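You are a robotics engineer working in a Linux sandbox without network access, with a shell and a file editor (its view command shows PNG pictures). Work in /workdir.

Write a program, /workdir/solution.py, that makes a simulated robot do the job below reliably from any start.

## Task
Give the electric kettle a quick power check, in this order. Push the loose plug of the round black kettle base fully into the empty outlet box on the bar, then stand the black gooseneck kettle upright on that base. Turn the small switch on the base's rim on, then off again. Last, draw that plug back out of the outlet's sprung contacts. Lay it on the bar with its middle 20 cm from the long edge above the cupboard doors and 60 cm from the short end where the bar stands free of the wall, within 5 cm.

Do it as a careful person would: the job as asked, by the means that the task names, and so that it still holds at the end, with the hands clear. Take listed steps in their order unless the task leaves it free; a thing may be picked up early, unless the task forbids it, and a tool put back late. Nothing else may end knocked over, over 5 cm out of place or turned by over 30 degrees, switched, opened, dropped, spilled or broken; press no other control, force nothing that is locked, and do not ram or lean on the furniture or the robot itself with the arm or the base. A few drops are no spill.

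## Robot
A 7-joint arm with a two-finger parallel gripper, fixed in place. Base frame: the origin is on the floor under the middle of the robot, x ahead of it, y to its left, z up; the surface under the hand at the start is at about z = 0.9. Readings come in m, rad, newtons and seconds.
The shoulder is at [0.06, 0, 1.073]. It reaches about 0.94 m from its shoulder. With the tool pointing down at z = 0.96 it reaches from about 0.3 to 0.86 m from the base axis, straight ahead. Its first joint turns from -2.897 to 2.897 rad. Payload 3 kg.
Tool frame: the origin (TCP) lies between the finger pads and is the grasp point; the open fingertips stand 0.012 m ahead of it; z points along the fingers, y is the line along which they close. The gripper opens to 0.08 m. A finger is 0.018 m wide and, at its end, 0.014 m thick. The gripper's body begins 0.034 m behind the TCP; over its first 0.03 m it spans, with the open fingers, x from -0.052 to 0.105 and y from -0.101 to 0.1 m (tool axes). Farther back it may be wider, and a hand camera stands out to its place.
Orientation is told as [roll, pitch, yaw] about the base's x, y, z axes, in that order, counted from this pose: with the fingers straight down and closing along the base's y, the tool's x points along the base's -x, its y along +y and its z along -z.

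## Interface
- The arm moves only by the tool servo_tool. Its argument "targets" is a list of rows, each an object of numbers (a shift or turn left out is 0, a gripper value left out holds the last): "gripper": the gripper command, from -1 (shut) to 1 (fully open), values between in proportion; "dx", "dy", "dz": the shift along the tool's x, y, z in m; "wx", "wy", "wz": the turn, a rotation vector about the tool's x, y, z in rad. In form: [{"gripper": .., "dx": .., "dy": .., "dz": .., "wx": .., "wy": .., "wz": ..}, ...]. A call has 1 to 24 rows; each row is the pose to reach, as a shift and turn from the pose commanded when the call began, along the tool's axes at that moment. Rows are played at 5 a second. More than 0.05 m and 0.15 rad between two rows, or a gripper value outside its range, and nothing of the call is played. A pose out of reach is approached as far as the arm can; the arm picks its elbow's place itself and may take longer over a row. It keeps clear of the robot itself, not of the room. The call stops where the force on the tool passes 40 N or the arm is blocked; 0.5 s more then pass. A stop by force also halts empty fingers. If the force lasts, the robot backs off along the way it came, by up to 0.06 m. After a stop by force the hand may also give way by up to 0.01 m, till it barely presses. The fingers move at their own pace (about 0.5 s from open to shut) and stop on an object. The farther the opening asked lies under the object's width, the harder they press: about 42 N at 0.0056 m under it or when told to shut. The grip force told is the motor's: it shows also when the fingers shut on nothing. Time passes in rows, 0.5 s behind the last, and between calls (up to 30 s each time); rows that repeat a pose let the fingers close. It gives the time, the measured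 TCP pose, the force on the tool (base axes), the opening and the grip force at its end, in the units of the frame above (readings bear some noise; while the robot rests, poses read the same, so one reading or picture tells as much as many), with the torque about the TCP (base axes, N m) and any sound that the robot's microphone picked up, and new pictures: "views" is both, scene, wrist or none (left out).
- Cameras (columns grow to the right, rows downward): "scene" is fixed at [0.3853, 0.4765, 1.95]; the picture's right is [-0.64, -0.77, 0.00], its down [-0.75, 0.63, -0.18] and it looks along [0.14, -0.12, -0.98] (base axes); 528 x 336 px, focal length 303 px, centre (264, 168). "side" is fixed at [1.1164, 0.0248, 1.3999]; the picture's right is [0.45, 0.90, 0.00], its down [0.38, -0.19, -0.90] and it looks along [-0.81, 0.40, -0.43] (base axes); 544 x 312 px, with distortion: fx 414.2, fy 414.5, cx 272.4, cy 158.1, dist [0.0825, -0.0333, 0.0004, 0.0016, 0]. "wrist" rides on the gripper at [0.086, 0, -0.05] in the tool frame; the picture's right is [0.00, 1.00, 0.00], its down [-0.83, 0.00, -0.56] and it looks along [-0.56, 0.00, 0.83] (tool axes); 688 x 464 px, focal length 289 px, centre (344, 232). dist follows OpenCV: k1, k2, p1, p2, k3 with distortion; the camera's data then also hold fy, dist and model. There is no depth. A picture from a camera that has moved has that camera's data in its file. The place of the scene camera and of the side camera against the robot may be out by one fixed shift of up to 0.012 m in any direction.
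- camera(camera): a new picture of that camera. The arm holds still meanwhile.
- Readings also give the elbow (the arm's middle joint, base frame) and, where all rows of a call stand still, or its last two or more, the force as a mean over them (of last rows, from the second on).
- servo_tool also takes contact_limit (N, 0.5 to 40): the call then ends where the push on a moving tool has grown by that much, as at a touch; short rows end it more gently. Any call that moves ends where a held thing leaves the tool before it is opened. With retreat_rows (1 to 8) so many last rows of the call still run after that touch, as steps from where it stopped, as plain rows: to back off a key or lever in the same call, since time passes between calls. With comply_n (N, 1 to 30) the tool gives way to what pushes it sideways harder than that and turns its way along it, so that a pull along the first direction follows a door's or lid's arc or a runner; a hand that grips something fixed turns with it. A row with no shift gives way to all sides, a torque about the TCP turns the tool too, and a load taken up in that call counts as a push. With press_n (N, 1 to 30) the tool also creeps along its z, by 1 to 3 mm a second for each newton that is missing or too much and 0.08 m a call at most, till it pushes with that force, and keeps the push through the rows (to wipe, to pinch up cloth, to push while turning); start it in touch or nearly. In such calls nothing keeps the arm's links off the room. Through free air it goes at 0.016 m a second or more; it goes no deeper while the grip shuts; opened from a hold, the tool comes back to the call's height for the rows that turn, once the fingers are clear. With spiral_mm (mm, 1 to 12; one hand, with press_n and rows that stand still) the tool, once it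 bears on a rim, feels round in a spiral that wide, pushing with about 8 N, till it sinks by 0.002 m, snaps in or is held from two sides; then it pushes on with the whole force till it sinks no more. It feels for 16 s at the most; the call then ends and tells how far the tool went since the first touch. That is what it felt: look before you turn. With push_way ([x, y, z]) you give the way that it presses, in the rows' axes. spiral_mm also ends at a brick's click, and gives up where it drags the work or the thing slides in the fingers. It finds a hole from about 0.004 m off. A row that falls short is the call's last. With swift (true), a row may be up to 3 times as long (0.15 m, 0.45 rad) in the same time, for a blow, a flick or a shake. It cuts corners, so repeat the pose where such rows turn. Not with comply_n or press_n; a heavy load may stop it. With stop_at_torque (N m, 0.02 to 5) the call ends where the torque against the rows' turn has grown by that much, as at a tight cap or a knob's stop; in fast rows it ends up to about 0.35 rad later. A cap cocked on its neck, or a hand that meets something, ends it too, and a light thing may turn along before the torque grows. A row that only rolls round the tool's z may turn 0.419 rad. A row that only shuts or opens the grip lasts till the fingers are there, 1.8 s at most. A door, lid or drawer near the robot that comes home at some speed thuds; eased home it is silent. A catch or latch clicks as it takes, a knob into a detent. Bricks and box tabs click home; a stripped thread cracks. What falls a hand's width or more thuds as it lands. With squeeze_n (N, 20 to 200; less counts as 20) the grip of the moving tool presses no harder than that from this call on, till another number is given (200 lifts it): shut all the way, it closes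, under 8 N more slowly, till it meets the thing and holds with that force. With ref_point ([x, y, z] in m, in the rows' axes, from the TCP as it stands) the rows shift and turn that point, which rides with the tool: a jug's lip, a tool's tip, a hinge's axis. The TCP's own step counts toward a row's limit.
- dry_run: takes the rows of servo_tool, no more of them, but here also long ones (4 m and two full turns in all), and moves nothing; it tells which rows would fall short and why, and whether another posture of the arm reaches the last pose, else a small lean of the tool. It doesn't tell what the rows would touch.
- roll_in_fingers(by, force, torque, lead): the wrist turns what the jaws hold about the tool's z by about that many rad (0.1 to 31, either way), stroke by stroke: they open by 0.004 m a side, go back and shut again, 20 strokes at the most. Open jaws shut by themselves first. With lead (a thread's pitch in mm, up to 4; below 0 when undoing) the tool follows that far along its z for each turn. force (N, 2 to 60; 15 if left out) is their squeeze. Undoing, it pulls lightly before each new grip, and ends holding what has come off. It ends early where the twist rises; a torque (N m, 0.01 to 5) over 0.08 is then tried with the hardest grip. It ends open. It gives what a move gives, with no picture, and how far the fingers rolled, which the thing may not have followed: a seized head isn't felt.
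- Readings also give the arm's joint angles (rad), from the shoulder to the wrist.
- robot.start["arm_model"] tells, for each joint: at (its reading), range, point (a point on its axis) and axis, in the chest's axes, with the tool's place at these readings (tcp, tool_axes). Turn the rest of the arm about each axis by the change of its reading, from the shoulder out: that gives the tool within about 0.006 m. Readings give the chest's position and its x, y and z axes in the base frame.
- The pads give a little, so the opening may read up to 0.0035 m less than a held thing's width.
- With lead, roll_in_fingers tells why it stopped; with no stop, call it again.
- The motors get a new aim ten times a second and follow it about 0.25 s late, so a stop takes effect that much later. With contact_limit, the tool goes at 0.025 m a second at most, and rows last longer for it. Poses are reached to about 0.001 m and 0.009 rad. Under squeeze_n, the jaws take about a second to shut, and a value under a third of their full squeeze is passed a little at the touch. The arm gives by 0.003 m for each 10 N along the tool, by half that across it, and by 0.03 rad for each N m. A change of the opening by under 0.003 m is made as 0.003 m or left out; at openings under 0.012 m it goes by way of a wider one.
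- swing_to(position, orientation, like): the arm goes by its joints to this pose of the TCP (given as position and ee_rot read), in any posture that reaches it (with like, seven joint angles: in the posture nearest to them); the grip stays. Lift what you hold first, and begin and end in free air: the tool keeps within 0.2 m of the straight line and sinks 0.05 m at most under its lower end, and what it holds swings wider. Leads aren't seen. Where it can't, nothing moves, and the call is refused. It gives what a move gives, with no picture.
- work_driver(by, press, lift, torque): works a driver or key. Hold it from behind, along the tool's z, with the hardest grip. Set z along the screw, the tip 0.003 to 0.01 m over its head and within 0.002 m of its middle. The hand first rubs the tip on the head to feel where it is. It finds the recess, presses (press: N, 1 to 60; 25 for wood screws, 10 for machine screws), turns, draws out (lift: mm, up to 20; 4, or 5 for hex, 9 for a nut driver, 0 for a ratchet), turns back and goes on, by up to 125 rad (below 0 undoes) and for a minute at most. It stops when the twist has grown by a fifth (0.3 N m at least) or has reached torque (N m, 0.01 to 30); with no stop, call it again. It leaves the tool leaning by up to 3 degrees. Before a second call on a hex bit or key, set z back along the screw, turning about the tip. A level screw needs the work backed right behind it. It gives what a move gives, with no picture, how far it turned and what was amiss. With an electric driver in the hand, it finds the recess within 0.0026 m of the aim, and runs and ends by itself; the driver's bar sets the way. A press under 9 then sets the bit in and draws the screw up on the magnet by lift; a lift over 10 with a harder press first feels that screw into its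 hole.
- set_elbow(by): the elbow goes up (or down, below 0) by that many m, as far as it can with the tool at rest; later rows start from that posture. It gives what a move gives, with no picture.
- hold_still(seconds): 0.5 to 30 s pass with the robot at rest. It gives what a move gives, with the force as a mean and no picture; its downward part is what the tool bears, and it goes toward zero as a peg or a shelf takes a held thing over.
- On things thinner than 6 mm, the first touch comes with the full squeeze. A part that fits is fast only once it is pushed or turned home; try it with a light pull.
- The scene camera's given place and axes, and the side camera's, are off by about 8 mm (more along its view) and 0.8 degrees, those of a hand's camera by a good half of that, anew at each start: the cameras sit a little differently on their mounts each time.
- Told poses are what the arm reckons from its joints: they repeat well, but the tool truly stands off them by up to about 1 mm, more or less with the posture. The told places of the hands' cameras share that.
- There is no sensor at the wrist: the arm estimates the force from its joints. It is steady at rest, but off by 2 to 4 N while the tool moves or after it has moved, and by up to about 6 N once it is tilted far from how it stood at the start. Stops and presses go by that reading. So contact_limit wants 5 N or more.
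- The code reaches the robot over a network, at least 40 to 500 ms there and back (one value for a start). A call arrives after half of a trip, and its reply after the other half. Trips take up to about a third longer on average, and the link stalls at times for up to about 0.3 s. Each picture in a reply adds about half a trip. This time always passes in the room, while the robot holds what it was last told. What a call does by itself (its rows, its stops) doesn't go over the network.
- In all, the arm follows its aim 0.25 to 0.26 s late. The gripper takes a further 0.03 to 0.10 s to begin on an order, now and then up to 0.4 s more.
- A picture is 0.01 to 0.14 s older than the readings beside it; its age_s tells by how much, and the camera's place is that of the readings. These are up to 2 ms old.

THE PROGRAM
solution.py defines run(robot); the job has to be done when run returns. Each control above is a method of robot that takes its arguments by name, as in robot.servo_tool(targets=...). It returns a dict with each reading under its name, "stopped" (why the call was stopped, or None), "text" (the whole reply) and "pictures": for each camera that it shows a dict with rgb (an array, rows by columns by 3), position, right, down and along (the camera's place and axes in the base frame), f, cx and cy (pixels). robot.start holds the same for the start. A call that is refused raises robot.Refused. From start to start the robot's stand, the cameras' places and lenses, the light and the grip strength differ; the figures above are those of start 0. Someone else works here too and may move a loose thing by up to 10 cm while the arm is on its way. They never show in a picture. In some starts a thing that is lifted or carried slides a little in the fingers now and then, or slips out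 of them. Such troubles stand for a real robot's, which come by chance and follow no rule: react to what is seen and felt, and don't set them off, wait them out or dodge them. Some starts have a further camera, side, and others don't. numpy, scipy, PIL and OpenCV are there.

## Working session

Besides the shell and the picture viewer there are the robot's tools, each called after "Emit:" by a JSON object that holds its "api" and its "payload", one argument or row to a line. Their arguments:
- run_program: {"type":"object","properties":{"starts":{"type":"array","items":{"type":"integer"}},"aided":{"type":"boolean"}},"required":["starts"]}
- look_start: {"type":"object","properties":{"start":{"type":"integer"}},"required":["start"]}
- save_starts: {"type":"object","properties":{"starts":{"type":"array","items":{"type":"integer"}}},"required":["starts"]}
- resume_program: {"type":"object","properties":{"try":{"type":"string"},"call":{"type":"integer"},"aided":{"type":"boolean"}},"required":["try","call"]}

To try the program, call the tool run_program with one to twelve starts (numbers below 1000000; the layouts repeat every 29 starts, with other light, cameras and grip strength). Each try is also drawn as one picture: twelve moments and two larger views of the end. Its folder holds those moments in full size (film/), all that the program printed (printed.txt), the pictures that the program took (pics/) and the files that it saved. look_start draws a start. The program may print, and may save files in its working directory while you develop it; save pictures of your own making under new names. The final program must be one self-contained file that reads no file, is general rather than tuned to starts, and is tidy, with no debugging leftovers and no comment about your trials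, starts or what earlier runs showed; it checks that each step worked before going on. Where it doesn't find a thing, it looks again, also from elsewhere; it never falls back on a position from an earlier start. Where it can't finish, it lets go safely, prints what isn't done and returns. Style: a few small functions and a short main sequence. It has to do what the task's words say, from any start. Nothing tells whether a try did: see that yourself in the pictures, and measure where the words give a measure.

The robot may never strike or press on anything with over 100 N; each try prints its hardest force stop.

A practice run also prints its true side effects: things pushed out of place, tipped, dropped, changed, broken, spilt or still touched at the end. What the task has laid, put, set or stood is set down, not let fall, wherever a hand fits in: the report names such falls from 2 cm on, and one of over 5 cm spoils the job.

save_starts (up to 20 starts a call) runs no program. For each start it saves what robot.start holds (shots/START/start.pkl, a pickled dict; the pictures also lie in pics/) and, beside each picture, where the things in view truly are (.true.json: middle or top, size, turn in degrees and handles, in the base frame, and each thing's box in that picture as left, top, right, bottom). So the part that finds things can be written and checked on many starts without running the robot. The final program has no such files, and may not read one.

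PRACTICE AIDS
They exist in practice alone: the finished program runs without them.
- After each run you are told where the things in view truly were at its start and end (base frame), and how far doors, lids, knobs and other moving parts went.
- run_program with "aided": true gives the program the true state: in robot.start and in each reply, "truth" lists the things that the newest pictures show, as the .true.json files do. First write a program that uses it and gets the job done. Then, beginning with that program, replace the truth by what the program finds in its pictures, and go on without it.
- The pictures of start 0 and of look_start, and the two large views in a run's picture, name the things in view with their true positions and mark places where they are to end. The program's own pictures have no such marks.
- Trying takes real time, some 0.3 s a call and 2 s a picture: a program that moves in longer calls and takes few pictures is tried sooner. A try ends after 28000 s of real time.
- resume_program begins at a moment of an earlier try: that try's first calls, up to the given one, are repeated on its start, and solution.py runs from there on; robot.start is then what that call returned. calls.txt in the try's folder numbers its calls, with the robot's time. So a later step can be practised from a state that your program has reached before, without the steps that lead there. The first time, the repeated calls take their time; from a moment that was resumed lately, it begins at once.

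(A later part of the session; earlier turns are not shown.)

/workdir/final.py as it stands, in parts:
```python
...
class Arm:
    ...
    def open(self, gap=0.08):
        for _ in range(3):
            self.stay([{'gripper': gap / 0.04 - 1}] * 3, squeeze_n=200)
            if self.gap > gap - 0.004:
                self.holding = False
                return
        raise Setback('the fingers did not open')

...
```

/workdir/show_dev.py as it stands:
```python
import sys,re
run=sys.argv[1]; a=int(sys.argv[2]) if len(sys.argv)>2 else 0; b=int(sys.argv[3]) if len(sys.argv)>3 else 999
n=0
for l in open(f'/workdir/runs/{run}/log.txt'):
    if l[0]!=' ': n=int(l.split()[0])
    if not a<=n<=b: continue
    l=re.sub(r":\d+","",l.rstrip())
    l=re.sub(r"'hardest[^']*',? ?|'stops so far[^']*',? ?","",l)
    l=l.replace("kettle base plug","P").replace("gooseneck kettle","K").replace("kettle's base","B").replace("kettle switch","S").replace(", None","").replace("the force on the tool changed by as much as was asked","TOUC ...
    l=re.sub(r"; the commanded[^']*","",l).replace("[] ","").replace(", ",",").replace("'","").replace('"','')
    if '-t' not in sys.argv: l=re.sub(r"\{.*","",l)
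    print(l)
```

Emit:
{"api": "run_program", "payload": {
  "starts": [27,31,32,33,34,35,36,37],
  "aided": true
}}

```text
start 27: the program ran to its end; ended at 350 s after 159 calls; force stops 0; side effects: none; picture: runs/026_start27/film.png
truly, at the start (base frame, m): kettle base plug middle [0.6, 0.28, 0.921], turned 180.0 degrees; socket middle [0.726, 0.34, 0.962], turned -90.0 degrees; gooseneck kettle middle [0.42, 0.707, 0.975], turned 90.0 degrees; kettle's base top [0.435, 0.425, 0.918], turned 90.0 degrees; kettle switch middle [0.327, 0.425, 0.925], turned to -0.0 degrees (shut 0.0, open 14.0); kettle base middle [0.417, 0.425, 0.912], turned 90.0 degrees; kettle base cord middle [0.585, 0.384, 0.928]
truly, at the end (base frame, m): kettle base plug middle [0.492, 0.258, 0.919], turned 162.0 degrees; socket middle [0.726, 0.34, 0.962], turned -90.0 degrees; gooseneck kettle middle [0.439, 0.43, 0.993], turned 78.0 degrees; kettle's base top [0.438, 0.424, 0.918], turned 89.0 degrees; kettle switch middle [0.33, 0.426, 0.925], turned to -0.0 degrees (shut 0.0, open 14.0); kettle lid middle [0.438, 0.424, 1.077], turned 78.0 degrees; kettle base cord middle [0.547, 0.344, 0.917]; kettle base middle [0.421, 0.424, 0.912], turned 89.0 degrees; hopper lid middle [0.485, -0.16, 1.256], turned 90.0 degrees; dosing cup middle [0.35, -0.03, 0.925], turned 90.0 degrees; grinder switch middle [0.388, -0.16, 1.102], turned to 0.0 degrees (shut 0.0, open 60.0); burr grinder plug middle [0.712, 0.02, 0.962], turned -90.0 degrees; burr grinder middle [0.463, -0.16, 1.074], turned 90.0 degrees; burr grinder cord middle [0.633, -0.038, 0.906]; steel grounds cup middle [0.42, -0.16, 0.957], turned 90.0 degrees
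truly, parts that move: kettle switch turns from 0 (shut) to 14 (open) degrees: -0 at the start, -0 to 14 on the way, -0 at the end; grinder switch turns from 0 (shut) to 60 (open) degrees: 0 at the start, 0 to 0 on the way, 0 at the end; dial turns from 0 (shut) to 355 (open) degrees: 0 at the start, 0 to 0 on the way, 0 at the end; cup cupboard door turns from 0 (shut) to 108 (open) degrees: 0 at the start, 0 to 0 on the way, 0 at the end
CASE ('kslip', 2, 0.3)
Setback: the kettle is not in the hand
The power check is done.

start 31: the program ran to its end; ended at 361 s after 159 calls; force stops 0; side effects: none; picture: runs/026_start31/film.png
truly, at the start (base frame, m): kettle base plug middle [0.6, 0.28, 0.921], turned 180.0 degrees; socket middle [0.726, 0.34, 0.962], turned -90.0 degrees; gooseneck kettle middle [0.42, 0.707, 0.975], turned 90.0 degrees; kettle's base top [0.435, 0.425, 0.918], turned 90.0 degrees; kettle switch middle [0.327, 0.425, 0.925], turned to -0.0 degrees (shut 0.0, open 14.0); kettle base middle [0.417, 0.425, 0.912], turned 90.0 degrees; kettle base cord middle [0.585, 0.384, 0.928]; kettle lid middle [0.42, 0.7, 1.059], turned 90.0 degrees
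truly, at the end (base frame, m): kettle base plug middle [0.498, 0.254, 0.919], turned 163.0 degrees; socket middle [0.726, 0.34, 0.962], turned -90.0 degrees; gooseneck kettle middle [0.439, 0.43, 0.993], turned 82.0 degrees; kettle's base top [0.438, 0.424, 0.918], turned 89.0 degrees; kettle switch middle [0.33, 0.426, 0.925], turned to -0.0 degrees (shut 0.0, open 14.0); kettle lid middle [0.438, 0.423, 1.077], turned 82.0 degrees; kettle base cord middle [0.55, 0.344, 0.916]; kettle base middle [0.421, 0.424, 0.912], turned 89.0 degrees; hopper lid middle [0.485, -0.16, 1.256], turned 90.0 degrees; dosing cup middle [0.35, -0.03, 0.925], turned 90.0 degrees; burr grinder plug middle [0.712, 0.02, 0.962], turned -90.0 degrees; burr grinder middle [0.463, -0.16, 1.074], turned 90.0 degrees; burr grinder cord middle [0.633, -0.038, 0.906]
truly, parts that move: kettle switch turns from 0 (shut) to 14 (open) degrees: -0 at the start, -0 to 14 on the way, -0 at the end; grinder switch turns from 0 (shut) to 60 (open) degrees: 0 at the start, 0 to 0 on the way, 0 at the end; dial turns from 0 (shut) to 355 (open) degrees: 0 at the start, 0 to 0 on the way, 0 at the end; cup cupboard door turns from 0 (shut) to 108 (open) degrees: 0 at the start, 0 to 0 on the way, 0 at the end
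CASE ('kslip', 2, 0.12)
Setback: the kettle is not in the hand
The power check is done.

start 32: the program ran to its end; ended at 322 s after 155 calls; force stops 0; side effects: something was spilt; picture: runs/026_start32/film.png
truly, at the start (base frame, m): kettle base plug middle [0.65, 0.28, 0.921], turned 180.0 degrees; socket middle [0.776, 0.34, 0.962], turned -90.0 degrees; gooseneck kettle middle [0.47, 0.707, 0.975], turned 90.0 degrees; kettle's base top [0.485, 0.425, 0.918], turned 90.0 degrees; kettle switch middle [0.377, 0.425, 0.925], turned to -0.0 degrees (shut 0.0, open 14.0); hopper lid middle [0.535, -0.16, 1.256], turned 90.0 degrees; burr grinder middle [0.513, -0.16, 1.074], turned 90.0 degrees; dosing cup middle [0.4, -0.03, 0.925], turned 90.0 degrees; steel grounds cup middle [0.47, -0.16, 0.957], turned 90.0 degrees; burr grinder plug middle [0.762, 0.02, 0.962], turned -90.0 degrees; burr grinder cord middle [0.683, -0.038, 0.906]
truly, at the end (base frame, m): kettle base plug middle [0.543, 0.253, 0.919], turned 163.0 degrees; socket middle [0.776, 0.34, 0.962], turned -90.0 degrees; gooseneck kettle middle [0.491, 0.429, 0.993], turned 74.0 degrees; kettle's base top [0.489, 0.424, 0.918], turned 89.0 degrees; kettle switch middle [0.381, 0.426, 0.925], turned to -0.0 degrees (shut 0.0, open 14.0); kettle lid middle [0.489, 0.423, 1.077], turned 74.0 degrees; kettle base cord middle [0.597, 0.342, 0.917]; kettle base middle [0.471, 0.424, 0.912], turned 89.0 degrees; hopper lid middle [0.535, -0.16, 1.256], turned 90.0 degrees; dosing cup middle [0.4, -0.03, 0.925], turned 90.0 degrees; burr grinder middle [0.513, -0.16, 1.074], turned 90.0 degrees; burr grinder plug middle [0.762, 0.02, 0.962], turned -90.0 degrees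; burr grinder cord middle [0.683, -0.038, 0.906]
truly, parts that move: kettle switch turns from 0 (shut) to 14 (open) degrees: -0 at the start, -0 to 14 on the way, -0 at the end; grinder switch turns from 0 (shut) to 60 (open) degrees: 0 at the start, 0 to 0 on the way, 0 at the end; dial turns from 0 (shut) to 355 (open) degrees: 0 at the start, 0 to 0 on the way, 0 at the end; cup cupboard door turns from 0 (shut) to 108 (open) degrees: 0 at the start, 0 to 0 on the way, 0 at the end
CASE ('kslip', 2, 0.5)
Setback: the kettle is not in the hand
The power check is done.

start 33: the program ran to its end; ended at 335 s after 156 calls; force stops 0; side effects: none; picture: runs/026_start33/film.png
truly, at the start (base frame, m): kettle base plug middle [0.6, 0.33, 0.921], turned 180.0 degrees; socket middle [0.726, 0.39, 0.962], turned -90.0 degrees; gooseneck kettle middle [0.42, 0.757, 0.975], turned 90.0 degrees; kettle's base top [0.435, 0.475, 0.918], turned 90.0 degrees; kettle switch middle [0.327, 0.475, 0.925], turned to -0.0 degrees (shut 0.0, open 14.0); hopper lid middle [0.485, -0.11, 1.256], turned 90.0 degrees; grinder switch middle [0.388, -0.11, 1.102], turned to 0.0 degrees (shut 0.0, open 60.0); kettle base middle [0.417, 0.475, 0.912], turned 90.0 degrees; kettle base cord middle [0.585, 0.434, 0.928]; dosing cup middle [0.35, 0.02, 0.925], turned 90.0 degrees; burr grinder middle [0.463, -0.11, 1.074], turned 90.0 degrees
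truly, at the end (base frame, m): kettle base plug middle [0.496, 0.303, 0.919], turned 164.0 degrees; socket middle [0.726, 0.39, 0.962], turned -90.0 degrees; gooseneck kettle middle [0.44, 0.48, 0.993], turned 82.0 degrees; kettle's base top [0.438, 0.474, 0.918], turned 89.0 degrees; kettle switch middle [0.33, 0.475, 0.925], turned to -0.0 degrees (shut 0.0, open 14.0); kettle lid middle [0.439, 0.473, 1.077], turned 82.0 degrees; kettle base cord middle [0.549, 0.393, 0.916]; hopper lid middle [0.485, -0.11, 1.256], turned 90.0 degrees; kettle base middle [0.421, 0.474, 0.912], turned 89.0 degrees; dosing cup middle [0.35, 0.02, 0.925], turned 90.0 degrees; grinder switch middle [0.388, -0.11, 1.102], turned to 0.0 degrees (shut 0.0, open 60.0); burr grinder plug middle [0.712, 0.07, 0.962], turned -90.0 degrees; burr grinder middle [0.463, -0.11, 1.074], turned 90.0 degrees; burr grinder cord middle [0.633, 0.012, 0.906]; steel grounds cup middle [0.42, -0.11, 0.957], turned 90.0 degrees
truly, parts that move: kettle switch turns from 0 (shut) to 14 (open) degrees: -0 at the start, -0 to 14 on the way, -0 at the end; grinder switch turns from 0 (shut) to 60 (open) degrees: 0 at the start, 0 to 0 on the way, 0 at the end; dial turns from 0 (shut) to 355 (open) degrees: 0 at the start, 0 to 0 on the way, 0 at the end; cup cupboard door turns from 0 (shut) to 108 (open) degrees: 0 at the start, 0 to 0 on the way, 0 at the end
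CASE ('kslip', 2, 0.62)
Setback: the kettle is not in the hand
The power check is done.

start 34: the program ran to its end; ended at 319 s after 154 calls; force stops 0; side effects: none; picture: runs/026_start34/film.png
truly, at the start (base frame, m): kettle base plug middle [0.6, 0.28, 0.921], turned 180.0 degrees; socket middle [0.726, 0.34, 0.962], turned -90.0 degrees; gooseneck kettle middle [0.42, 0.707, 0.975], turned 90.0 degrees; kettle's base top [0.435, 0.425, 0.918], turned 90.0 degrees; kettle switch middle [0.327, 0.425, 0.925], turned to -0.0 degrees (shut 0.0, open 14.0); kettle lid middle [0.42, 0.7, 1.059], turned 90.0 degrees
truly, at the end (base frame, m): kettle base plug middle [0.493, 0.255, 0.919], turned 163.0 degrees; socket middle [0.726, 0.34, 0.962], turned -90.0 degrees; gooseneck kettle middle [0.44, 0.431, 0.993], turned 78.0 degrees; kettle's base top [0.438, 0.424, 0.918], turned 89.0 degrees; kettle switch middle [0.33, 0.426, 0.925], turned to -0.0 degrees (shut 0.0, open 14.0); kettle lid middle [0.439, 0.424, 1.077], turned 78.0 degrees; kettle base cord middle [0.547, 0.343, 0.917]; kettle base middle [0.421, 0.424, 0.912], turned 89.0 degrees; hopper lid middle [0.485, -0.16, 1.256], turned 90.0 degrees; dosing cup middle [0.35, -0.03, 0.925], turned 90.0 degrees; burr grinder middle [0.463, -0.16, 1.074], turned 90.0 degrees; burr grinder plug middle [0.712, 0.02, 0.962], turned -90.0 degrees; burr grinder cord middle [0.633, -0.038, 0.906]; steel grounds cup middle [0.42, -0.16, 0.957], turned 90.0 degrees
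truly, parts that move: kettle switch turns from 0 (shut) to 14 (open) degrees: -0 at the start, -0 to 14 on the way, -0 at the end; grinder switch turns from 0 (shut) to 60 (open) degrees: 0 at the start, 0 to 0 on the way, 0 at the end; dial turns from 0 (shut) to 355 (open) degrees: 0 at the start, 0 to 0 on the way, 0 at the end; cup cupboard door turns from 0 (shut) to 108 (open) degrees: 0 at the start, 0 to 0 on the way, 0 at the end
CASE ('kslip', 2, 0.75)
Setback: the kettle is not in the hand
The power check is done.

start 35: the program ran to its end; ended at 322 s after 155 calls; force stops 0; side effects: none; picture: runs/026_start35/film.png
truly, at the start (base frame, m): kettle base plug middle [0.65, 0.28, 0.921], turned 180.0 degrees; socket middle [0.776, 0.34, 0.962], turned -90.0 degrees; gooseneck kettle middle [0.47, 0.707, 0.975], turned 90.0 degrees; kettle's base top [0.485, 0.425, 0.918], turned 90.0 degrees; kettle switch middle [0.377, 0.425, 0.925], turned to -0.0 degrees (shut 0.0, open 14.0); hopper lid middle [0.535, -0.16, 1.256], turned 90.0 degrees; grinder switch middle [0.438, -0.16, 1.102], turned to 0.0 degrees (shut 0.0, open 60.0); burr grinder middle [0.513, -0.16, 1.074], turned 90.0 degrees; dosing cup middle [0.4, -0.03, 0.925], turned 90.0 degrees; steel grounds cup middle [0.47, -0.16, 0.957], turned 90.0 degrees; burr grinder plug middle [0.762, 0.02, 0.962], turned -90.0 degrees; burr grinder cord middle [0.683, -0.038, 0.906]
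truly, at the end (base frame, m): kettle base plug middle [0.543, 0.254, 0.919], turned 163.0 degrees; socket middle [0.776, 0.34, 0.962], turned -90.0 degrees; gooseneck kettle middle [0.491, 0.429, 0.993], turned 76.0 degrees; kettle's base top [0.488, 0.424, 0.918], turned 89.0 degrees; kettle switch middle [0.38, 0.425, 0.925], turned to -0.0 degrees (shut 0.0, open 14.0); kettle lid middle [0.489, 0.423, 1.077], turned 76.0 degrees; kettle base cord middle [0.598, 0.343, 0.916]; kettle base middle [0.471, 0.424, 0.912], turned 89.0 degrees; hopper lid middle [0.535, -0.16, 1.256], turned 90.0 degrees; dosing cup middle [0.4, -0.03, 0.925], turned 90.0 degrees; burr grinder middle [0.513, -0.16, 1.074], turned 90.0 degrees; burr grinder plug middle [0.762, 0.02, 0.962], turned -90.0 degrees; burr grinder cord middle [0.683, -0.038, 0.906]
truly, parts that move: kettle switch turns from 0 (shut) to 14 (open) degrees: -0 at the start, -0 to 14 on the way, -0 at the end; grinder switch turns from 0 (shut) to 60 (open) degrees: 0 at the start, 0 to 0 on the way, 0 at the end; dial turns from 0 (shut) to 355 (open) degrees: 0 at the start, 0 to 0 on the way, 0 at the end; cup cupboard door turns from 0 (shut) to 108 (open) degrees: 0 at the start, 0 to 0 on the way, 0 at the end
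CASE ('kslip', 2, 0.9)
Setback: the kettle is not in the hand
The power check is done.

start 36: the program ran to its end; ended at 332 s after 155 calls; force stops 1, the hardest at 40 N; side effects: none; picture: runs/026_start36/film.png
truly, at the start (base frame, m): kettle base plug middle [0.6, 0.33, 0.921], turned 180.0 degrees; socket middle [0.726, 0.39, 0.962], turned -90.0 degrees; gooseneck kettle middle [0.42, 0.757, 0.975], turned 90.0 degrees; kettle's base top [0.435, 0.475, 0.918], turned 90.0 degrees; kettle switch middle [0.327, 0.475, 0.925], turned to -0.0 degrees (shut 0.0, open 14.0); kettle base middle [0.417, 0.475, 0.912], turned 90.0 degrees; kettle base cord middle [0.585, 0.434, 0.928]; dosing cup middle [0.35, 0.02, 0.925], turned 90.0 degrees; grinder switch middle [0.388, -0.11, 1.102], turned to 0.0 degrees (shut 0.0, open 60.0); burr grinder middle [0.463, -0.11, 1.074], turned 90.0 degrees
truly, at the end (base frame, m): kettle base plug middle [0.491, 0.304, 0.919], turned 162.0 degrees; socket middle [0.726, 0.39, 0.962], turned -90.0 degrees; gooseneck kettle middle [0.44, 0.48, 0.993], turned 81.0 degrees; kettle's base top [0.438, 0.474, 0.918], turned 89.0 degrees; kettle switch middle [0.33, 0.475, 0.925], turned to -0.0 degrees (shut 0.0, open 14.0); kettle lid middle [0.439, 0.474, 1.077], turned 81.0 degrees; kettle base cord middle [0.546, 0.392, 0.916]; kettle base middle [0.42, 0.474, 0.912], turned 89.0 degrees; dosing cup middle [0.35, 0.02, 0.925], turned 90.0 degrees; burr grinder middle [0.463, -0.11, 1.074], turned 90.0 degrees; burr grinder plug middle [0.712, 0.07, 0.962], turned -90.0 degrees; burr grinder cord middle [0.633, 0.012, 0.906]
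truly, parts that move: kettle switch turns from 0 (shut) to 14 (open) degrees: -0 at the start, -0 to 14 on the way, -0 at the end; grinder switch turns from 0 (shut) to 60 (open) degrees: 0 at the start, 0 to 0 on the way, 0 at the end; dial turns from 0 (shut) to 355 (open) degrees: 0 at the start, 0 to 0 on the way, 0 at the end; cup cupboard door turns from 0 (shut) to 108 (open) degrees: 0 at the start, 0 to 0 on the way, 0 at the end
CASE ('kslip', 2, 1.0)
Setback: the kettle is not in the hand
The power check is done.

start 37: the program ran to its end; ended at 290 s after 132 calls; force stops 0; side effects: none; picture: runs/026_start37/film.png
truly, at the start (base frame, m): kettle base plug middle [0.6, 0.28, 0.921], turned 180.0 degrees; socket middle [0.726, 0.34, 0.962], turned -90.0 degrees; gooseneck kettle middle [0.42, 0.707, 0.975], turned 90.0 degrees; kettle's base top [0.435, 0.425, 0.918], turned 90.0 degrees; kettle switch middle [0.327, 0.425, 0.925], turned to -0.0 degrees (shut 0.0, open 14.0); hopper lid middle [0.485, -0.16, 1.256], turned 90.0 degrees; grinder switch middle [0.388, -0.16, 1.102], turned to 0.0 degrees (shut 0.0, open 60.0); burr grinder middle [0.463, -0.16, 1.074], turned 90.0 degrees; dosing cup middle [0.35, -0.03, 0.925], turned 90.0 degrees; steel grounds cup middle [0.42, -0.16, 0.957], turned 90.0 degrees; burr grinder plug middle [0.712, 0.02, 0.962], turned -90.0 degrees; burr grinder cord middle [0.633, -0.038, 0.906]
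truly, at the end (base frame, m): kettle base plug middle [0.493, 0.258, 0.919], turned 161.0 degrees; socket middle [0.726, 0.34, 0.962], turned -90.0 degrees; gooseneck kettle middle [0.44, 0.43, 0.993], turned 77.0 degrees; kettle's base top [0.438, 0.424, 0.918], turned 89.0 degrees; kettle switch middle [0.33, 0.427, 0.925], turned to -0.0 degrees (shut 0.0, open 14.0); kettle lid middle [0.439, 0.424, 1.077], turned 77.0 degrees; kettle base cord middle [0.548, 0.345, 0.917]; kettle base middle [0.42, 0.425, 0.912], turned 89.0 degrees; hopper lid middle [0.485, -0.16, 1.256], turned 90.0 degrees; dosing cup middle [0.35, -0.03, 0.925], turned 90.0 degrees; grinder switch middle [0.388, -0.16, 1.102], turned to 0.0 degrees (shut 0.0, open 60.0); burr grinder plug middle [0.712, 0.02, 0.962], turned -90.0 degrees; burr grinder middle [0.463, -0.16, 1.074], turned 90.0 degrees; burr grinder cord middle [0.633, -0.038, 0.906]; steel grounds cup middle [0.42, -0.16, 0.957], turned 90.0 degrees
truly, parts that move: kettle switch turns from 0 (shut) to 14 (open) degrees: -0 at the start, -0 to 14 on the way, -0 at the end; grinder switch turns from 0 (shut) to 60 (open) degrees: 0 at the start, 0 to 0 on the way, 0 at the end; dial turns from 0 (shut) to 355 (open) degrees: 0 at the start, 0 to 0 on the way, 0 at the end; cup cupboard door turns from 0 (shut) to 108 (open) degrees: 0 at the start, 0 to 0 on the way, 0 at the end
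CASE ('none',)
The power check is done.
```

```bash
cd /workdir && python show_dev.py 026_start32 57 104 -t | sed -e 's/q \[[^]]*\]//' -e 's/{P: ([^)]*),/{/' -e 's/,S:.*//' -e 's/stand_kettle\///' | cut -c1-250
```

```text
57 140.9 grasp/view [0.4694,0.6111,0.9966] [-0.012,1.394,-1.585] F [-1.6,-0.1,-0.7] 0.08  {K: ([0.47,0.707,0.975],90.0,0),B: ([0.488,0.424,0.918],89.0)
58 142.8 grasp/take_hold [0.4699,0.6103,0.9968] [-0.011,1.391,-1.583] F [-0.6,-1.3,-0.2] 0.0 
59 144.2 hold/hold_kettle_over [0.4702,0.6115,1.017] [0.002,1.389,-1.567] F [-2.5,0.5,-13.7] 0.0 
60 146.2 hold/hold_kettle_over [0.4705,0.611,1.0385] [-0.01,1.406,-1.581] F [-1.2,-0.2,-15.3] 0.0 
61 146.9 hold/hold_kettle_over [0.4704,0.6109,1.0384] [-0.01,1.407,-1.583] F [-1.3,-0.2,-15.2] 0.0  {K: ([0.471,0.709,1.016],89.0,0),B: ([0.488,0.424,0.918],89.0)
   in_hand kettle [-2.1 -0.9 -2.3] [-0.6  1.5  0.2] 0.73
62 150.2 hold/hold_kettle_over [0.4692,0.584,1.0387] [-0.009,1.406,-1.595] F [-2.0,0.9,-15.0] 0.0 
63 151.6 hold/hold_kettle_over [0.4688,0.5562,1.0381] [-0.012,1.405,-1.625] F [-2.5,0.5,-15.0] 0.0 
64 153.0 hold/hold_kettle_over [0.4682,0.5283,1.0374] [-0.003,1.408,-1.648] F [-1.8,1.3,-14.4] 0.0 
65 154.3 hold/hold_kettle_over [0.4684,0.5007,1.0367] [-0.009,1.414,-1.673] F [-1.3,1.9,-14.2] 0.0 
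66 155.5 hold/hold_kettle_over [0.4682,0.4877,1.037] [-0.023,1.412,-1.698] F [-0.6,0.6,-13.3] 0.0 
67 157.1 hold/hold_kettle_over [0.4681,0.4874,1.0385] [-0.002,1.417,-1.679] F [0.1,1.8,1.5] 0.0361 
68 157.8 hold/hold_kettle_over [0.468,0.4874,1.0381] [-0.005,1.416,-1.683] F [-1.1,1.3,0.5] 0.0361  {K: ([0.479,0.582,0.985],88.0,12),B: ([0.489,0.424,0.918],89.0)
69 160.2 hold/hold_kettle_over [0.4681,0.4872,1.0381] [0.005,1.417,-1.673] F [-1.9,0.8,2.5] 0.0229 
70 161.4 hold/hold_kettle_over [0.4675,0.4765,1.0367] [-0.049,1.413,-1.733] F [-1.3,8.9,1.2] 0.0229 
71 162.4 let_go/try_move [0.4672,0.4785,1.0374] [0.012,1.416,-1.672] F [-0.7,3.7,-1.8] 0.0227 [stopped in row 3: TOUCH] 
72 164.2 let_go/open/stay [0.4671,0.4786,1.0375] [0.043,1.415,-1.639] F [-2.4,1.0,-1.8] 0.0598 
73 165.4 let_go/withdraw/move [0.4606,0.4177,1.0453] [-0.037,1.415,-1.719] F [-2.8,1.6,-1.5] 0.0598 
74 166.9 let_go/withdraw/move [0.4611,0.4173,1.2011] [-0.012,1.117,-1.698] F [-1.7,1.2,-1.3] 0.0598 
75 168.3 let_go/withdraw/open [0.4609,0.4175,1.2009] [-0.012,1.117,-1.698] F [-1.2,0.5,-1.2] 0.0798 
76 171.0 let_go/withdraw/swing [0.4442,0.4033,1.2002] [-0.002,-0.002,0.74] F [0.8,0.0,-1.3] 0.0798 
77 172.5 inspect_kettle/look_at [0.398,0.393,1.1797] [0.0,-0.177,1.187] F [0.2,0.5,-1.0] 0.0798 
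78 173.3 inspect_kettle/look_at [0.3981,0.3931,1.1795] [0.002,-0.177,1.185] F [0.2,0.5,-1.1] 0.0798  {K: ([0.478,0.579,0.985],85.0,12),B: ([0.489,0.424,0.918],89.0)
79 175.9 inspect_kettle/look_at [0.2645,0.5718,1.1799] [-0.007,-0.175,0.092] F [0.6,0.2,0.2] 0.0798 
80 176.7 inspect_kettle/look_at [0.2646,0.5716,1.18] [-0.005,-0.175,0.094] F [0.7,0.2,0.2] 0.0798  {K: ([0.478,0.579,0.985],85.0,12),B: ([0.489,0.424,0.918],89.0)
81 182.0 swing [0.4534,0.3947,1.202] [0.068,0.927,-1.594] F [-1.2,-0.1,-0.9] 0.0798 
82 188.7 grasp/move [0.4614,0.4178,1.0568] [0.127,1.185,-1.534] F [-1.4,-0.5,1.2] 0.0798 
83 189.4 grasp/view [0.4614,0.4178,1.0569] [0.127,1.185,-1.534] F [-1.4,-0.4,1.1] 0.0798  {K: ([0.478,0.579,0.985],85.0,12),B: ([0.489,0.424,0.918],89.0)
84 193.6 grasp/move [0.468,0.4905,1.0262] [0.127,1.185,-1.534] F [-1.9,-0.7,0.0] 0.0798 
85 194.3 grasp/view [0.4681,0.4904,1.0263] [0.127,1.185,-1.534] F [-1.9,-0.7,0.0] 0.0798  {K: ([0.478,0.579,0.985],85.0,12),B: ([0.489,0.424,0.918],89.0)
86 196.2 grasp/take_hold [0.4681,0.4902,1.0261] [0.125,1.182,-1.536] F [-1.2,-2.3,-0.8] 0.0 
87 197.8 hold/hold_kettle_over [0.469,0.4912,1.0532] [0.101,1.18,-1.56] F [-0.3,-0.2,-13.5] 0.0 
88 198.8 hold/hold_kettle_over [0.4689,0.4905,1.0534] [0.106,1.196,-1.557] F [-1.5,1.2,-13.9] 0.0  {K: ([0.481,0.58,1.01],83.0,13),B: ([0.489,0.424,0.918],89.0)
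   in_hand kettle [-0.4 -2.7 -2.5] [-0.6  1.6  0.5] 0.88
89 201.9 hold/hold_kettle_over [0.4683,0.4658,1.051] [0.108,1.229,-1.581] F [-2.1,1.5,-12.5] 0.0 
90 203.3 hold/hold_kettle_over [0.4675,0.4389,1.0486] [0.107,1.269,-1.611] F [-2.5,1.5,-14.1] 0.0 
91 204.7 hold/hold_kettle_over [0.467,0.4135,1.0453] [0.079,1.307,-1.665] F [-1.4,0.4,-13.2] 0.0 
92 206.2 hold/hold_kettle_over [0.4665,0.3873,1.0429] [0.04,1.347,-1.73] F [-2.9,1.2,-12.6] 0.0 
93 207.7 hold/hold_kettle_over [0.4652,0.3614,1.0408] [0.028,1.382,-1.763] F [-1.3,1.1,-12.8] 0.0 
94 209.0 hold/hold_kettle_over [0.4646,0.3351,1.038] [-0.061,1.424,-1.882] F [-1.9,2.0,-12.8] 0.0 
95 209.8 hold/hold_kettle_over [0.4645,0.3351,1.0374] [-0.077,1.429,-1.899] F [-1.8,1.3,-12.3] 0.0  {K: ([0.491,0.429,1.015],74.0,0),B: ([0.489,0.424,0.918],89.0)
   in_hand kettle [ 0.7 -3.6 -3.4] [-1.   1.2  0.6] 0.78
96 213.1 set_kettle/hold [0.4634,0.3348,1.0301] [-0.04,1.417,-1.862] F [-2.4,0.3,-12.3] 0.0 
97 213.8 set_kettle/hold [0.4636,0.3349,1.0304] [-0.038,1.417,-1.86] F [-2.1,-0.1,-12.4] 0.0  {K: ([0.49,0.429,1.006],74.0,1),B: ([0.489,0.424,0.918],89.0)
   in_hand kettle [ 1.3 -4.2 -3. ] [-1.3  1.2  0.6] 0.78
98 216.5 set_kettle/move [0.4627,0.3355,1.0258] [-0.056,1.415,-1.89] F [-1.7,0.5,-12.3] 0.0 
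99 218.7 set_kettle/try_move [0.4634,0.3356,1.0159] [-0.044,1.431,-1.876] F [-0.5,0.1,-8.0] 0.0 [stopped in row 8: TOUCH] 
100 221.4 set_kettle/open [0.4632,0.3353,1.0149] [-0.017,1.423,-1.85] F [-1.1,1.6,-0.2] 0.08 
101 222.6 withdraw/move [0.4477,0.2785,1.0238] [-0.022,1.423,-1.856] F [-1.7,1.2,-1.1] 0.08 
102 224.4 withdraw/move [0.4483,0.2794,1.2004] [-0.016,1.122,-1.852] F [-1.3,0.6,-0.6] 0.08 
103 225.5 withdraw/open [0.4484,0.2794,1.2] [-0.014,1.124,-1.85] F [-1.5,0.3,-0.7] 0.08 
104 228.4 withdraw/swing [0.4477,0.2789,1.2002] [0.0,0.0,0.555] F [0.5,0.2,-0.9] 0.08 
```

```bash
cd /workdir && python show_dev.py 026_start36 68 104 -t | sed -e 's/q \[[^]]*\]//' -e 's/{P: ([^)]*),/{/' -e 's/,S:.*//' -e 's/stand_kettle\///' | cut -c1-250; for s in 27 31 33 34 35; do echo $s; grep "hold/move" -A3 runs/026_start$s/log.txt | grep -o "'gooseneck kettle': ([^)]*)" | uniq | head -3; done
```

```text
68 162.6 hold/hold_kettle_over [0.4238,0.4671,1.0375] [-0.002,1.412,-1.656] F [4.0,0.2,-10.2] 0.0 
69 164.0 hold/hold_kettle_over [0.4245,0.4401,1.0374] [0.012,1.417,-1.663] F [3.0,-1.0,-12.0] 0.0 
70 165.4 hold/hold_kettle_over [0.4245,0.4113,1.0373] [-0.014,1.412,-1.696] F [3.1,-2.0,-12.5] 0.0 
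71 166.7 hold/hold_kettle_over [0.4248,0.3985,1.0375] [-0.011,1.417,-1.703] F [1.4,0.0,-11.7] 0.0 
72 167.6 hold/hold_kettle_over [0.4255,0.3994,1.0393] [0.023,1.403,-1.669] F [2.9,-1.2,0.3] 0.0213 [stopped in row 1: the force on the tool passed its limit at 40 N (the readings are from after the stop); the c] 
73 169.2 hold/hold_kettle_over [0.4255,0.399,1.0378] [0.016,1.405,-1.676] F [2.6,-1.5,-0.1] 0.0129  {K: ([0.437,0.487,0.993],80.0,0),B: ([0.438,0.474,0.918],89.0)
74 170.9 hold/hold_kettle_over [0.4258,0.3991,1.0379] [-0.016,1.398,-1.707] F [4.5,-0.4,3.3] 0.0 
75 172.2 hold/hold_kettle_over [0.424,0.3858,1.0373] [-0.035,1.416,-1.734] F [1.9,3.0,4.5] 0.0 
76 173.3 let_go/try_move [0.424,0.3854,1.0371] [-0.056,1.41,-1.754] F [1.9,2.2,4.1] 0.0 [stopped in row 3: TOUCH] 
77 175.0 let_go/open/stay [0.425,0.384,1.0366] [0.007,1.419,-1.693] F [2.2,-0.5,2.3] 0.08 
78 176.2 let_go/withdraw/move [0.4162,0.3257,1.0461] [0.009,1.421,-1.691] F [3.1,-0.5,2.1] 0.08 
79 177.8 let_go/withdraw/move [0.4165,0.3254,1.2] [-0.002,1.122,-1.698] F [1.2,0.9,0.7] 0.08 
80 179.1 let_go/withdraw/open [0.4166,0.3255,1.1996] [-0.003,1.124,-1.7] F [1.2,0.8,0.8] 0.08 
81 181.9 let_go/withdraw/swing [0.417,0.3256,1.1999] [0.001,0.0,0.665] F [0.5,0.1,-0.7] 0.08 
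82 183.5 inspect_kettle/look_at [0.3487,0.3064,1.18] [0.0,-0.171,1.154] F [0.3,-1.7,0.2] 0.08 
83 184.3 inspect_kettle/look_at [0.3488,0.3064,1.18] [0.0,-0.171,1.152] F [0.3,-1.9,0.3] 0.08  {K: ([0.439,0.476,0.993],81.0,0),B: ([0.438,0.474,0.918],89.0)
84 187.1 inspect_kettle/look_at [0.2221,0.4891,1.1801] [0.0,-0.18,0.059] F [-0.2,-0.8,0.5] 0.08 
85 187.9 inspect_kettle/look_at [0.2221,0.4889,1.1802] [0.0,-0.18,0.061] F [-0.3,-0.7,0.5] 0.08  {K: ([0.439,0.476,0.993],81.0,0),B: ([0.438,0.474,0.918],89.0)
86 193.3 swing [0.4048,0.2518,1.1673] [-0.002,1.133,-1.726] F [0.5,-0.8,0.5] 0.08 
87 200.1 grasp/move [0.413,0.3039,1.0286] [-0.004,1.393,-1.728] F [2.5,-0.6,1.3] 0.08 
88 200.9 grasp/view [0.4129,0.3039,1.0286] [-0.002,1.393,-1.726] F [2.5,-0.6,1.3] 0.08  {K: ([0.439,0.476,0.993],81.0,0),B: ([0.438,0.474,0.918],89.0)
89 205.4 grasp/move [0.4248,0.3826,1.0153] [-0.002,1.393,-1.726] F [3.7,-0.2,1.3] 0.08 
90 206.2 grasp/view [0.4248,0.3825,1.0153] [-0.002,1.393,-1.726] F [3.8,-0.1,1.4] 0.08  {K: ([0.439,0.476,0.993],81.0,0),B: ([0.438,0.474,0.918],89.0)
91 208.2 grasp/take_hold [0.4249,0.3825,1.0153] [0.0,1.394,-1.724] F [4.1,0.1,3.0] 0.0 
92 209.6 hold/hold_kettle_over [0.4247,0.3819,1.0372] [-0.005,1.379,-1.731] F [0.9,-2.7,-10.7] 0.0 
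93 210.4 hold/hold_kettle_over [0.4252,0.3819,1.0376] [-0.016,1.395,-1.744] F [2.5,0.2,-9.6] 0.0  {K: ([0.44,0.478,1.015],81.0,0),B: ([0.438,0.474,0.918],89.0)
   in_hand kettle [ 1.8 -2.5 -2.7] [-1.3 -1.1  0.3] 0.8
94 213.2 hold/hold_kettle_over [0.4244,0.3835,1.0391] [0.019,1.381,-1.7] F [2.0,0.7,-11.1] 0.0 
95 214.1 hold/hold_kettle_over [0.4243,0.3835,1.0392] [0.019,1.381,-1.7] F [2.0,0.7,-11.2] 0.0  {K: ([0.439,0.479,1.015],82.0,1),B: ([0.438,0.474,0.918],89.0)
   in_hand kettle [ 2.1 -3.4 -2.5] [-1.8 -1.   0.4] 0.81
96 216.9 set_kettle/hold [0.4238,0.3842,1.0297] [-0.021,1.379,-1.751] F [2.3,-0.6,-11.0] 0.0 
97 217.7 set_kettle/hold [0.4239,0.3842,1.0298] [-0.019,1.379,-1.751] F [2.2,-0.5,-11.1] 0.0  {K: ([0.439,0.479,1.006],81.0,1),B: ([0.438,0.474,0.918],89.0)
   in_hand kettle [ 1.8 -4.  -2.3] [-2.2 -1.   0.5] 0.82
98 220.3 set_kettle/move [0.423,0.3843,1.0257] [-0.021,1.379,-1.753] F [2.2,-0.9,-10.8] 0.0 
99 222.6 set_kettle/try_move [0.4237,0.3846,1.0154] [-0.005,1.403,-1.745] F [2.5,-0.9,-7.6] 0.0 [stopped in row 9: TOUCH] 
100 224.7 set_kettle/open [0.4241,0.385,1.0155] [0.007,1.4,-1.732] F [3.2,-2.0,-1.2] 0.08 
101 226.0 withdraw/move [0.4135,0.327,1.0269] [0.023,1.384,-1.717] F [1.7,-1.5,1.1] 0.08 
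102 227.8 withdraw/move [0.414,0.3274,1.2004] [0.007,1.082,-1.731] F [0.7,-0.2,0.4] 0.08 
103 229.0 withdraw/open [0.4141,0.3273,1.2] [0.007,1.084,-1.731] F [0.7,-0.1,0.2] 0.08 
104 231.8 withdraw/swing [0.4139,0.3265,1.2003] [0.002,0.002,0.67] F [0.6,0.1,-0.1] 0.08 
27
31
33
34
35
```

View /workdir/runs/026_start32/film.png

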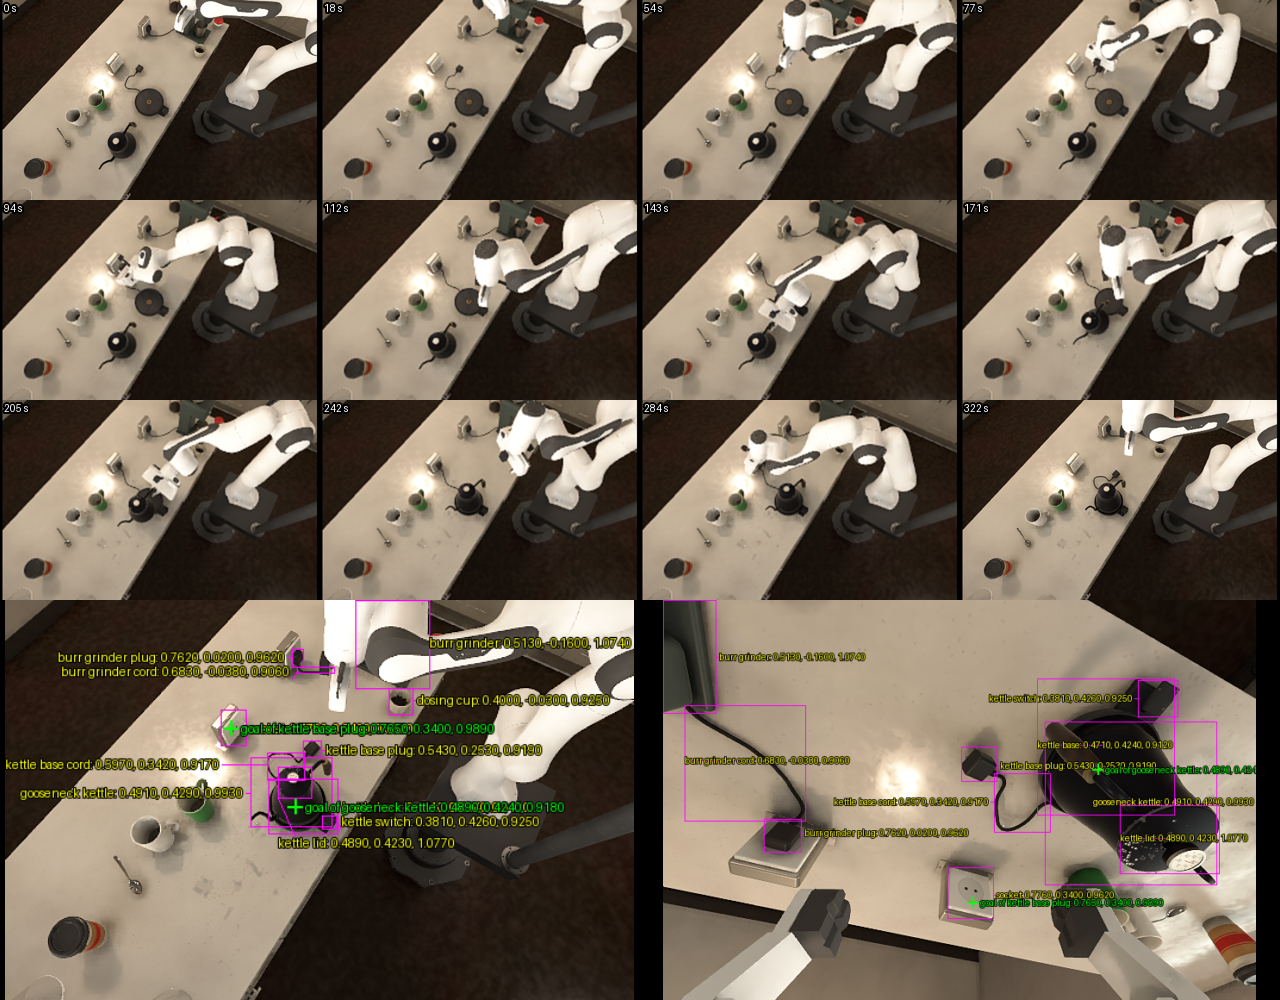

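```bash
cd /workdir && cp final.py solution.py && python - <<'EOF'
import ast,re,collections
src=open('solution.py').read()
tree=ast.parse(src)
names=collections.Counter(re.findall(r'[A-Za-z_]\w*',src))
for n in ast.walk(tree):
    if isinstance(n,(ast.FunctionDef,ast.ClassDef)) and names[n.name]<2: print('unused def',n.name)
    if isinstance(n,ast.Name) and isinstance(n.ctx,ast.Store) and names[n.id]<2: print('unused name',n.id)
    if isinstance(n,ast.alias) and names[(n.asname or n.name)]<2: print('unused import',n.name)
for f in ast.walk(tree):
    if isinstance(f,ast.FunctionDef):
        used={n.id for n in ast.walk(f) if isinstance(n,ast.Name) and isinstance(n.ctx,ast.Load)}
        st={n.id for n in ast.walk(f) if isinstance(n,ast.Name) and isinstance(n.ctx,ast.Store)}|{a.arg for a in f.args.args}
        u=st-used-{'_','self'}
        if u: print(f.name,u)
print(max(len(l) for l in src.splitlines()), len(src.splitlines()))
print([ (i+1,len(l)) for i,l in enumerate(src.splitlines()) if len(l)>120])
EOF
sed -n 640,830p solution.py
```

```text
unused def run
unused def __call__
unused def __matmul__
unused def __add__
121 814
[(137, 121)]


def hold_kettle_over(arm, scene, place, grip, height):
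    """Brings the kettle over a place, feeling for its weight on the way; gives the grip as it then is, and a view."""
    target = place @ grip + UP * height
    for legs in range(int(norm(target.p - arm.pose.p) / 0.03) + 1, 0, -1):
        scene.kettle = arm.pose @ grip.inverse()
        arm.move(arm.pose.moved(arm.pose.twist_to(target) / legs), step=0.012)
        require(arm.bears_weight(), 'the kettle is not in the hand')
    view = arm.view()
    return in_hand(arm, view, KETTLE, grip), view


def set_kettle(arm, scene, place, grip):
    """Lowers the held kettle until the place bears it, and lets go."""
    grip, _ = hold_kettle_over(arm, scene, place, grip, 0.012)
    arm.move(place @ grip + UP * 0.008, step=0.005)
    arm.try_move(place @ grip + UP * -0.008, step=0.002, contact_limit=8)
    scene.kettle = place
    arm.open()


def inspect_kettle(arm, scene):
    """Looks from two sides at the kettle on or beside its base. Gives the views, if they show it there."""
    place, away = scene.kettle.p * [1, 1, 0] + UP * BAR, turned(heading(scene.kettle.p - scene.base.p))
    views = [arm.look_at(place, lean(heading(place) + turn, 10), CLEAR_HEIGHT - 0.02) for turn in (0.3, -0.8)]
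    base = placed(BASE.shape, scene.base)
    guesses = [Pose(place, away) @ perch @ Pose(R=away.T @ scene.kettle.R) for perch in PERCHES]
    kettle = max((fit(views, KETTLE.shape, guess, PERCHED, base, reaches=(20, 12, 8, 4, 3)) for guess in guesses),
                 key=lambda pose: evidence(views, KETTLE.shape, pose, base))
    if match(views, KETTLE.shape, kettle, base, within=3) < 0.6:
        return None
    scene.kettle, scene.base = kettle, fit(views, BASE.shape, scene.base, BASE.slack, placed(KETTLE.shape, kettle))
    return views


def require_kettle_on_base(arm, scene):
    require(inspect_kettle(arm, scene) and norm((scene.kettle.p - scene.base.p)[:2]) < 0.007
            and scene.kettle.R[2, 2] > np.cos(0.05), 'the kettle does not stand upright on the middle of its base')


def press_switch(arm, scene):
    """Presses the switch's paddle down with the shut fingertips."""
    touch = scene.base @ SWITCH_TOUCH
    arm.shut()
    arm.move(touch + UP * 0.008, step=0.015)
    arm.heard = ''
    for depth in (0.008, 0.012):
        if 'click' not in arm.heard:
            arm.try_move(touch + UP * -depth, step=0.002, contact_limit=28)
    scene.switched_on = 'click' in arm.heard
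    arm.move(touch + UP * 0.015)
    require(scene.switched_on, 'the switch did not click')


def lift_switch(arm, scene):
    """Pinches the switch's paddle and turns it back up about its hinge."""
    grip, hinge = scene.base @ SWITCH_GRIP, scene.base @ SWITCH_HINGE
    arm.open(0.048)
    arm.move(grip.backed(0.025))
    arm.heard = ''
    arm.move(grip, step=0.01)
    arm.shut(squeeze=30)
    for share in (0.5, 1.0, 1.25):
        if 'click' not in arm.heard:
            arm.try_move(hinge @ Pose(R=turned(pitch=-SWITCH_THROW * share)) @ hinge.inverse() @ grip, turn=0.04)
    arm.open(0.048)
    require('click' in arm.heard, 'the switch did not click back')


# The steps of the job

def survey(arm, scene):
    """Finds the outlet, the base, the kettle, the plug and the plug's last place."""
    arm.move(Pose([*arm.pose.p[:2], SURVEY_HEIGHT], arm.pose.R))
    shift, overview = next(scene.sweeps), []
    for azimuth, radius, yaw, tilt in SURVEY:
        arm.move(Pose(way(azimuth + shift) * radius + UP * SURVEY_HEIGHT, lean(yaw + shift, tilt)))
        overview.append(arm.view())
    scene.views += overview
    outlet = find_outlet(scene.views, 3)
    scene.views += [arm.look_at(outlet.p, lean(heading(-outlet.R[:, 0]) + turn, tilt), height)
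                    for turn, tilt, height in ((0.7, 18, 1.1), (-0.5, 22, 1.06))]
    scene.outlet = find_outlet(scene.views, 5)
    scene.base, scene.kettle = (find(overview, thing, np.zeros(3), 1.05) for thing in (BASE, KETTLE))
    require(scene.base and scene.kettle, 'the kettle or its base was not found')
    scene.plug = find(overview, PLUG, scene.base.p, CORD_LENGTH)
    require(scene.plug, 'the plug was not found')
    scene.goal = find_goal(overview, scene.base.p)


def plug_in(arm, scene):
    take_plug(arm, scene)
    free_spot = scene.plug.p
    carry_plug(arm, scene, scene.outlet @ SEAT @ PLUG_GRIP + scene.outlet.R[:, 0] * 0.05)
    if not (insert(arm, scene) or insert(arm, scene)):
        lay_plug(arm, scene, free_spot)
        raise Setback('the plug did not go in')
    arm.open(0.06)
    arm.move(arm.pose.backed(0.03))
    view, seat = arm.view(), scene.outlet @ SEAT
    plug = fit([view], PLUG.core, seat, [0.002, 0.002, 0.002, 0, 0, 0], reaches=(6, 4, 3))
    require(match([view], PLUG.core, plug) > 0.5 and norm(plug.p - seat.p) < 0.005, 'the plug is not in the outlet')


def stand_kettle(arm, scene):
    views = norm(scene.kettle.p - scene.base.p) < 0.22 and inspect_kettle(arm, scene)
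    if not views:
        scene.base, _ = locate(arm, scene, BASE, scene.base)
        scene.kettle, views = locate(arm, scene, KETTLE, scene.kettle)
    origin, place = scene.kettle, Pose(scene.base.p + UP * PLATE_HEIGHT, turned(heading(scene.base.p) + HANDLE_ASIDE))
    arm.swing(origin @ Pose((-0.22, 0, 0.25), lean_over(0, 65)), wrist=(2.0, 0.9, 0.55))
    grasp(arm, KETTLE, origin, KETTLE_GRIP, views, placed(BASE.shape, scene.base))
    grip, _ = hold_kettle_over(arm, scene, origin, KETTLE_GRIP, BAR + 0.04 - origin.p[2])
    grip, view = hold_kettle_over(arm, scene, place, grip, 0.022)
    if match([view], BASE.shape, scene.base, placed(KETTLE.shape, arm.pose @ grip.inverse()), within=3) < 0.6:
        set_kettle(arm, scene, origin, hold_kettle_over(arm, scene, origin, grip, BAR + 0.04 - origin.p[2])[0])
        raise Setback('the base has moved')
    set_kettle(arm, scene, place, grip)
    arm.withdraw()
    require_kettle_on_base(arm, scene)


def work_switch(arm, scene):
    require_kettle_on_base(arm, scene)
    near = (scene.base @ SWITCH_TOUCH).backed(0.09)
    arm.swing(Pose([*near.p[:2], CLEAR_HEIGHT], lean(heading(near.R[:, 2]), 10)), elbow=-0.3)
    arm.move(near)
    if not scene.switched_on:
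        press_switch(arm, scene)
    lift_switch(arm, scene)


def put_plug_away(arm, scene):
    (take_plug if scene.unplugged else pull_plug)(arm, scene)
    lay_plug(arm, scene, scene.goal)
    arm.withdraw()
    scene.plug, _ = locate(arm, scene, PLUG, scene.plug)
    require(norm((scene.plug.p - scene.goal)[:2]) < 0.035, 'the plug lies too far from its place')


STEPS = [('finding the things', survey),
         ('plugging in', plug_in),
         ('standing the kettle on its base', stand_kettle),
         ('turning the switch on and off', work_switch),
         ('unplugging and laying the plug down', put_plug_away)]


def succeeds(action, arm, *arguments):
    try:
        action(arm, *arguments)
    except (Setback, arm.robot.Refused) as reason:
        print('Setback:', reason)
        return False
    return True


def carry_out(step, arm, scene):
    """Tries a step until its checks hold. After each try the hand lets go and gets clear."""
    for _ in range(ATTEMPTS):
        done = succeeds(step, arm, scene)
        clear = succeeds(Arm.let_go, arm) or succeeds(Arm.let_go, arm)
        if done or not clear:
            return done and clear
    return False


def run(robot):
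    arm = Arm(robot)
    scene = SimpleNamespace(sweeps=itertools.cycle((0.0, 0.25, -0.25)), views=[], switched_on=False, unplugged=False)
    for index, (_, step) in enumerate(STEPS):
        if not carry_out(step, arm, scene):
            print('Not done:', '; '.join(name for name, _ in STEPS[index:]))
            return
    print('The power check is done.')
```

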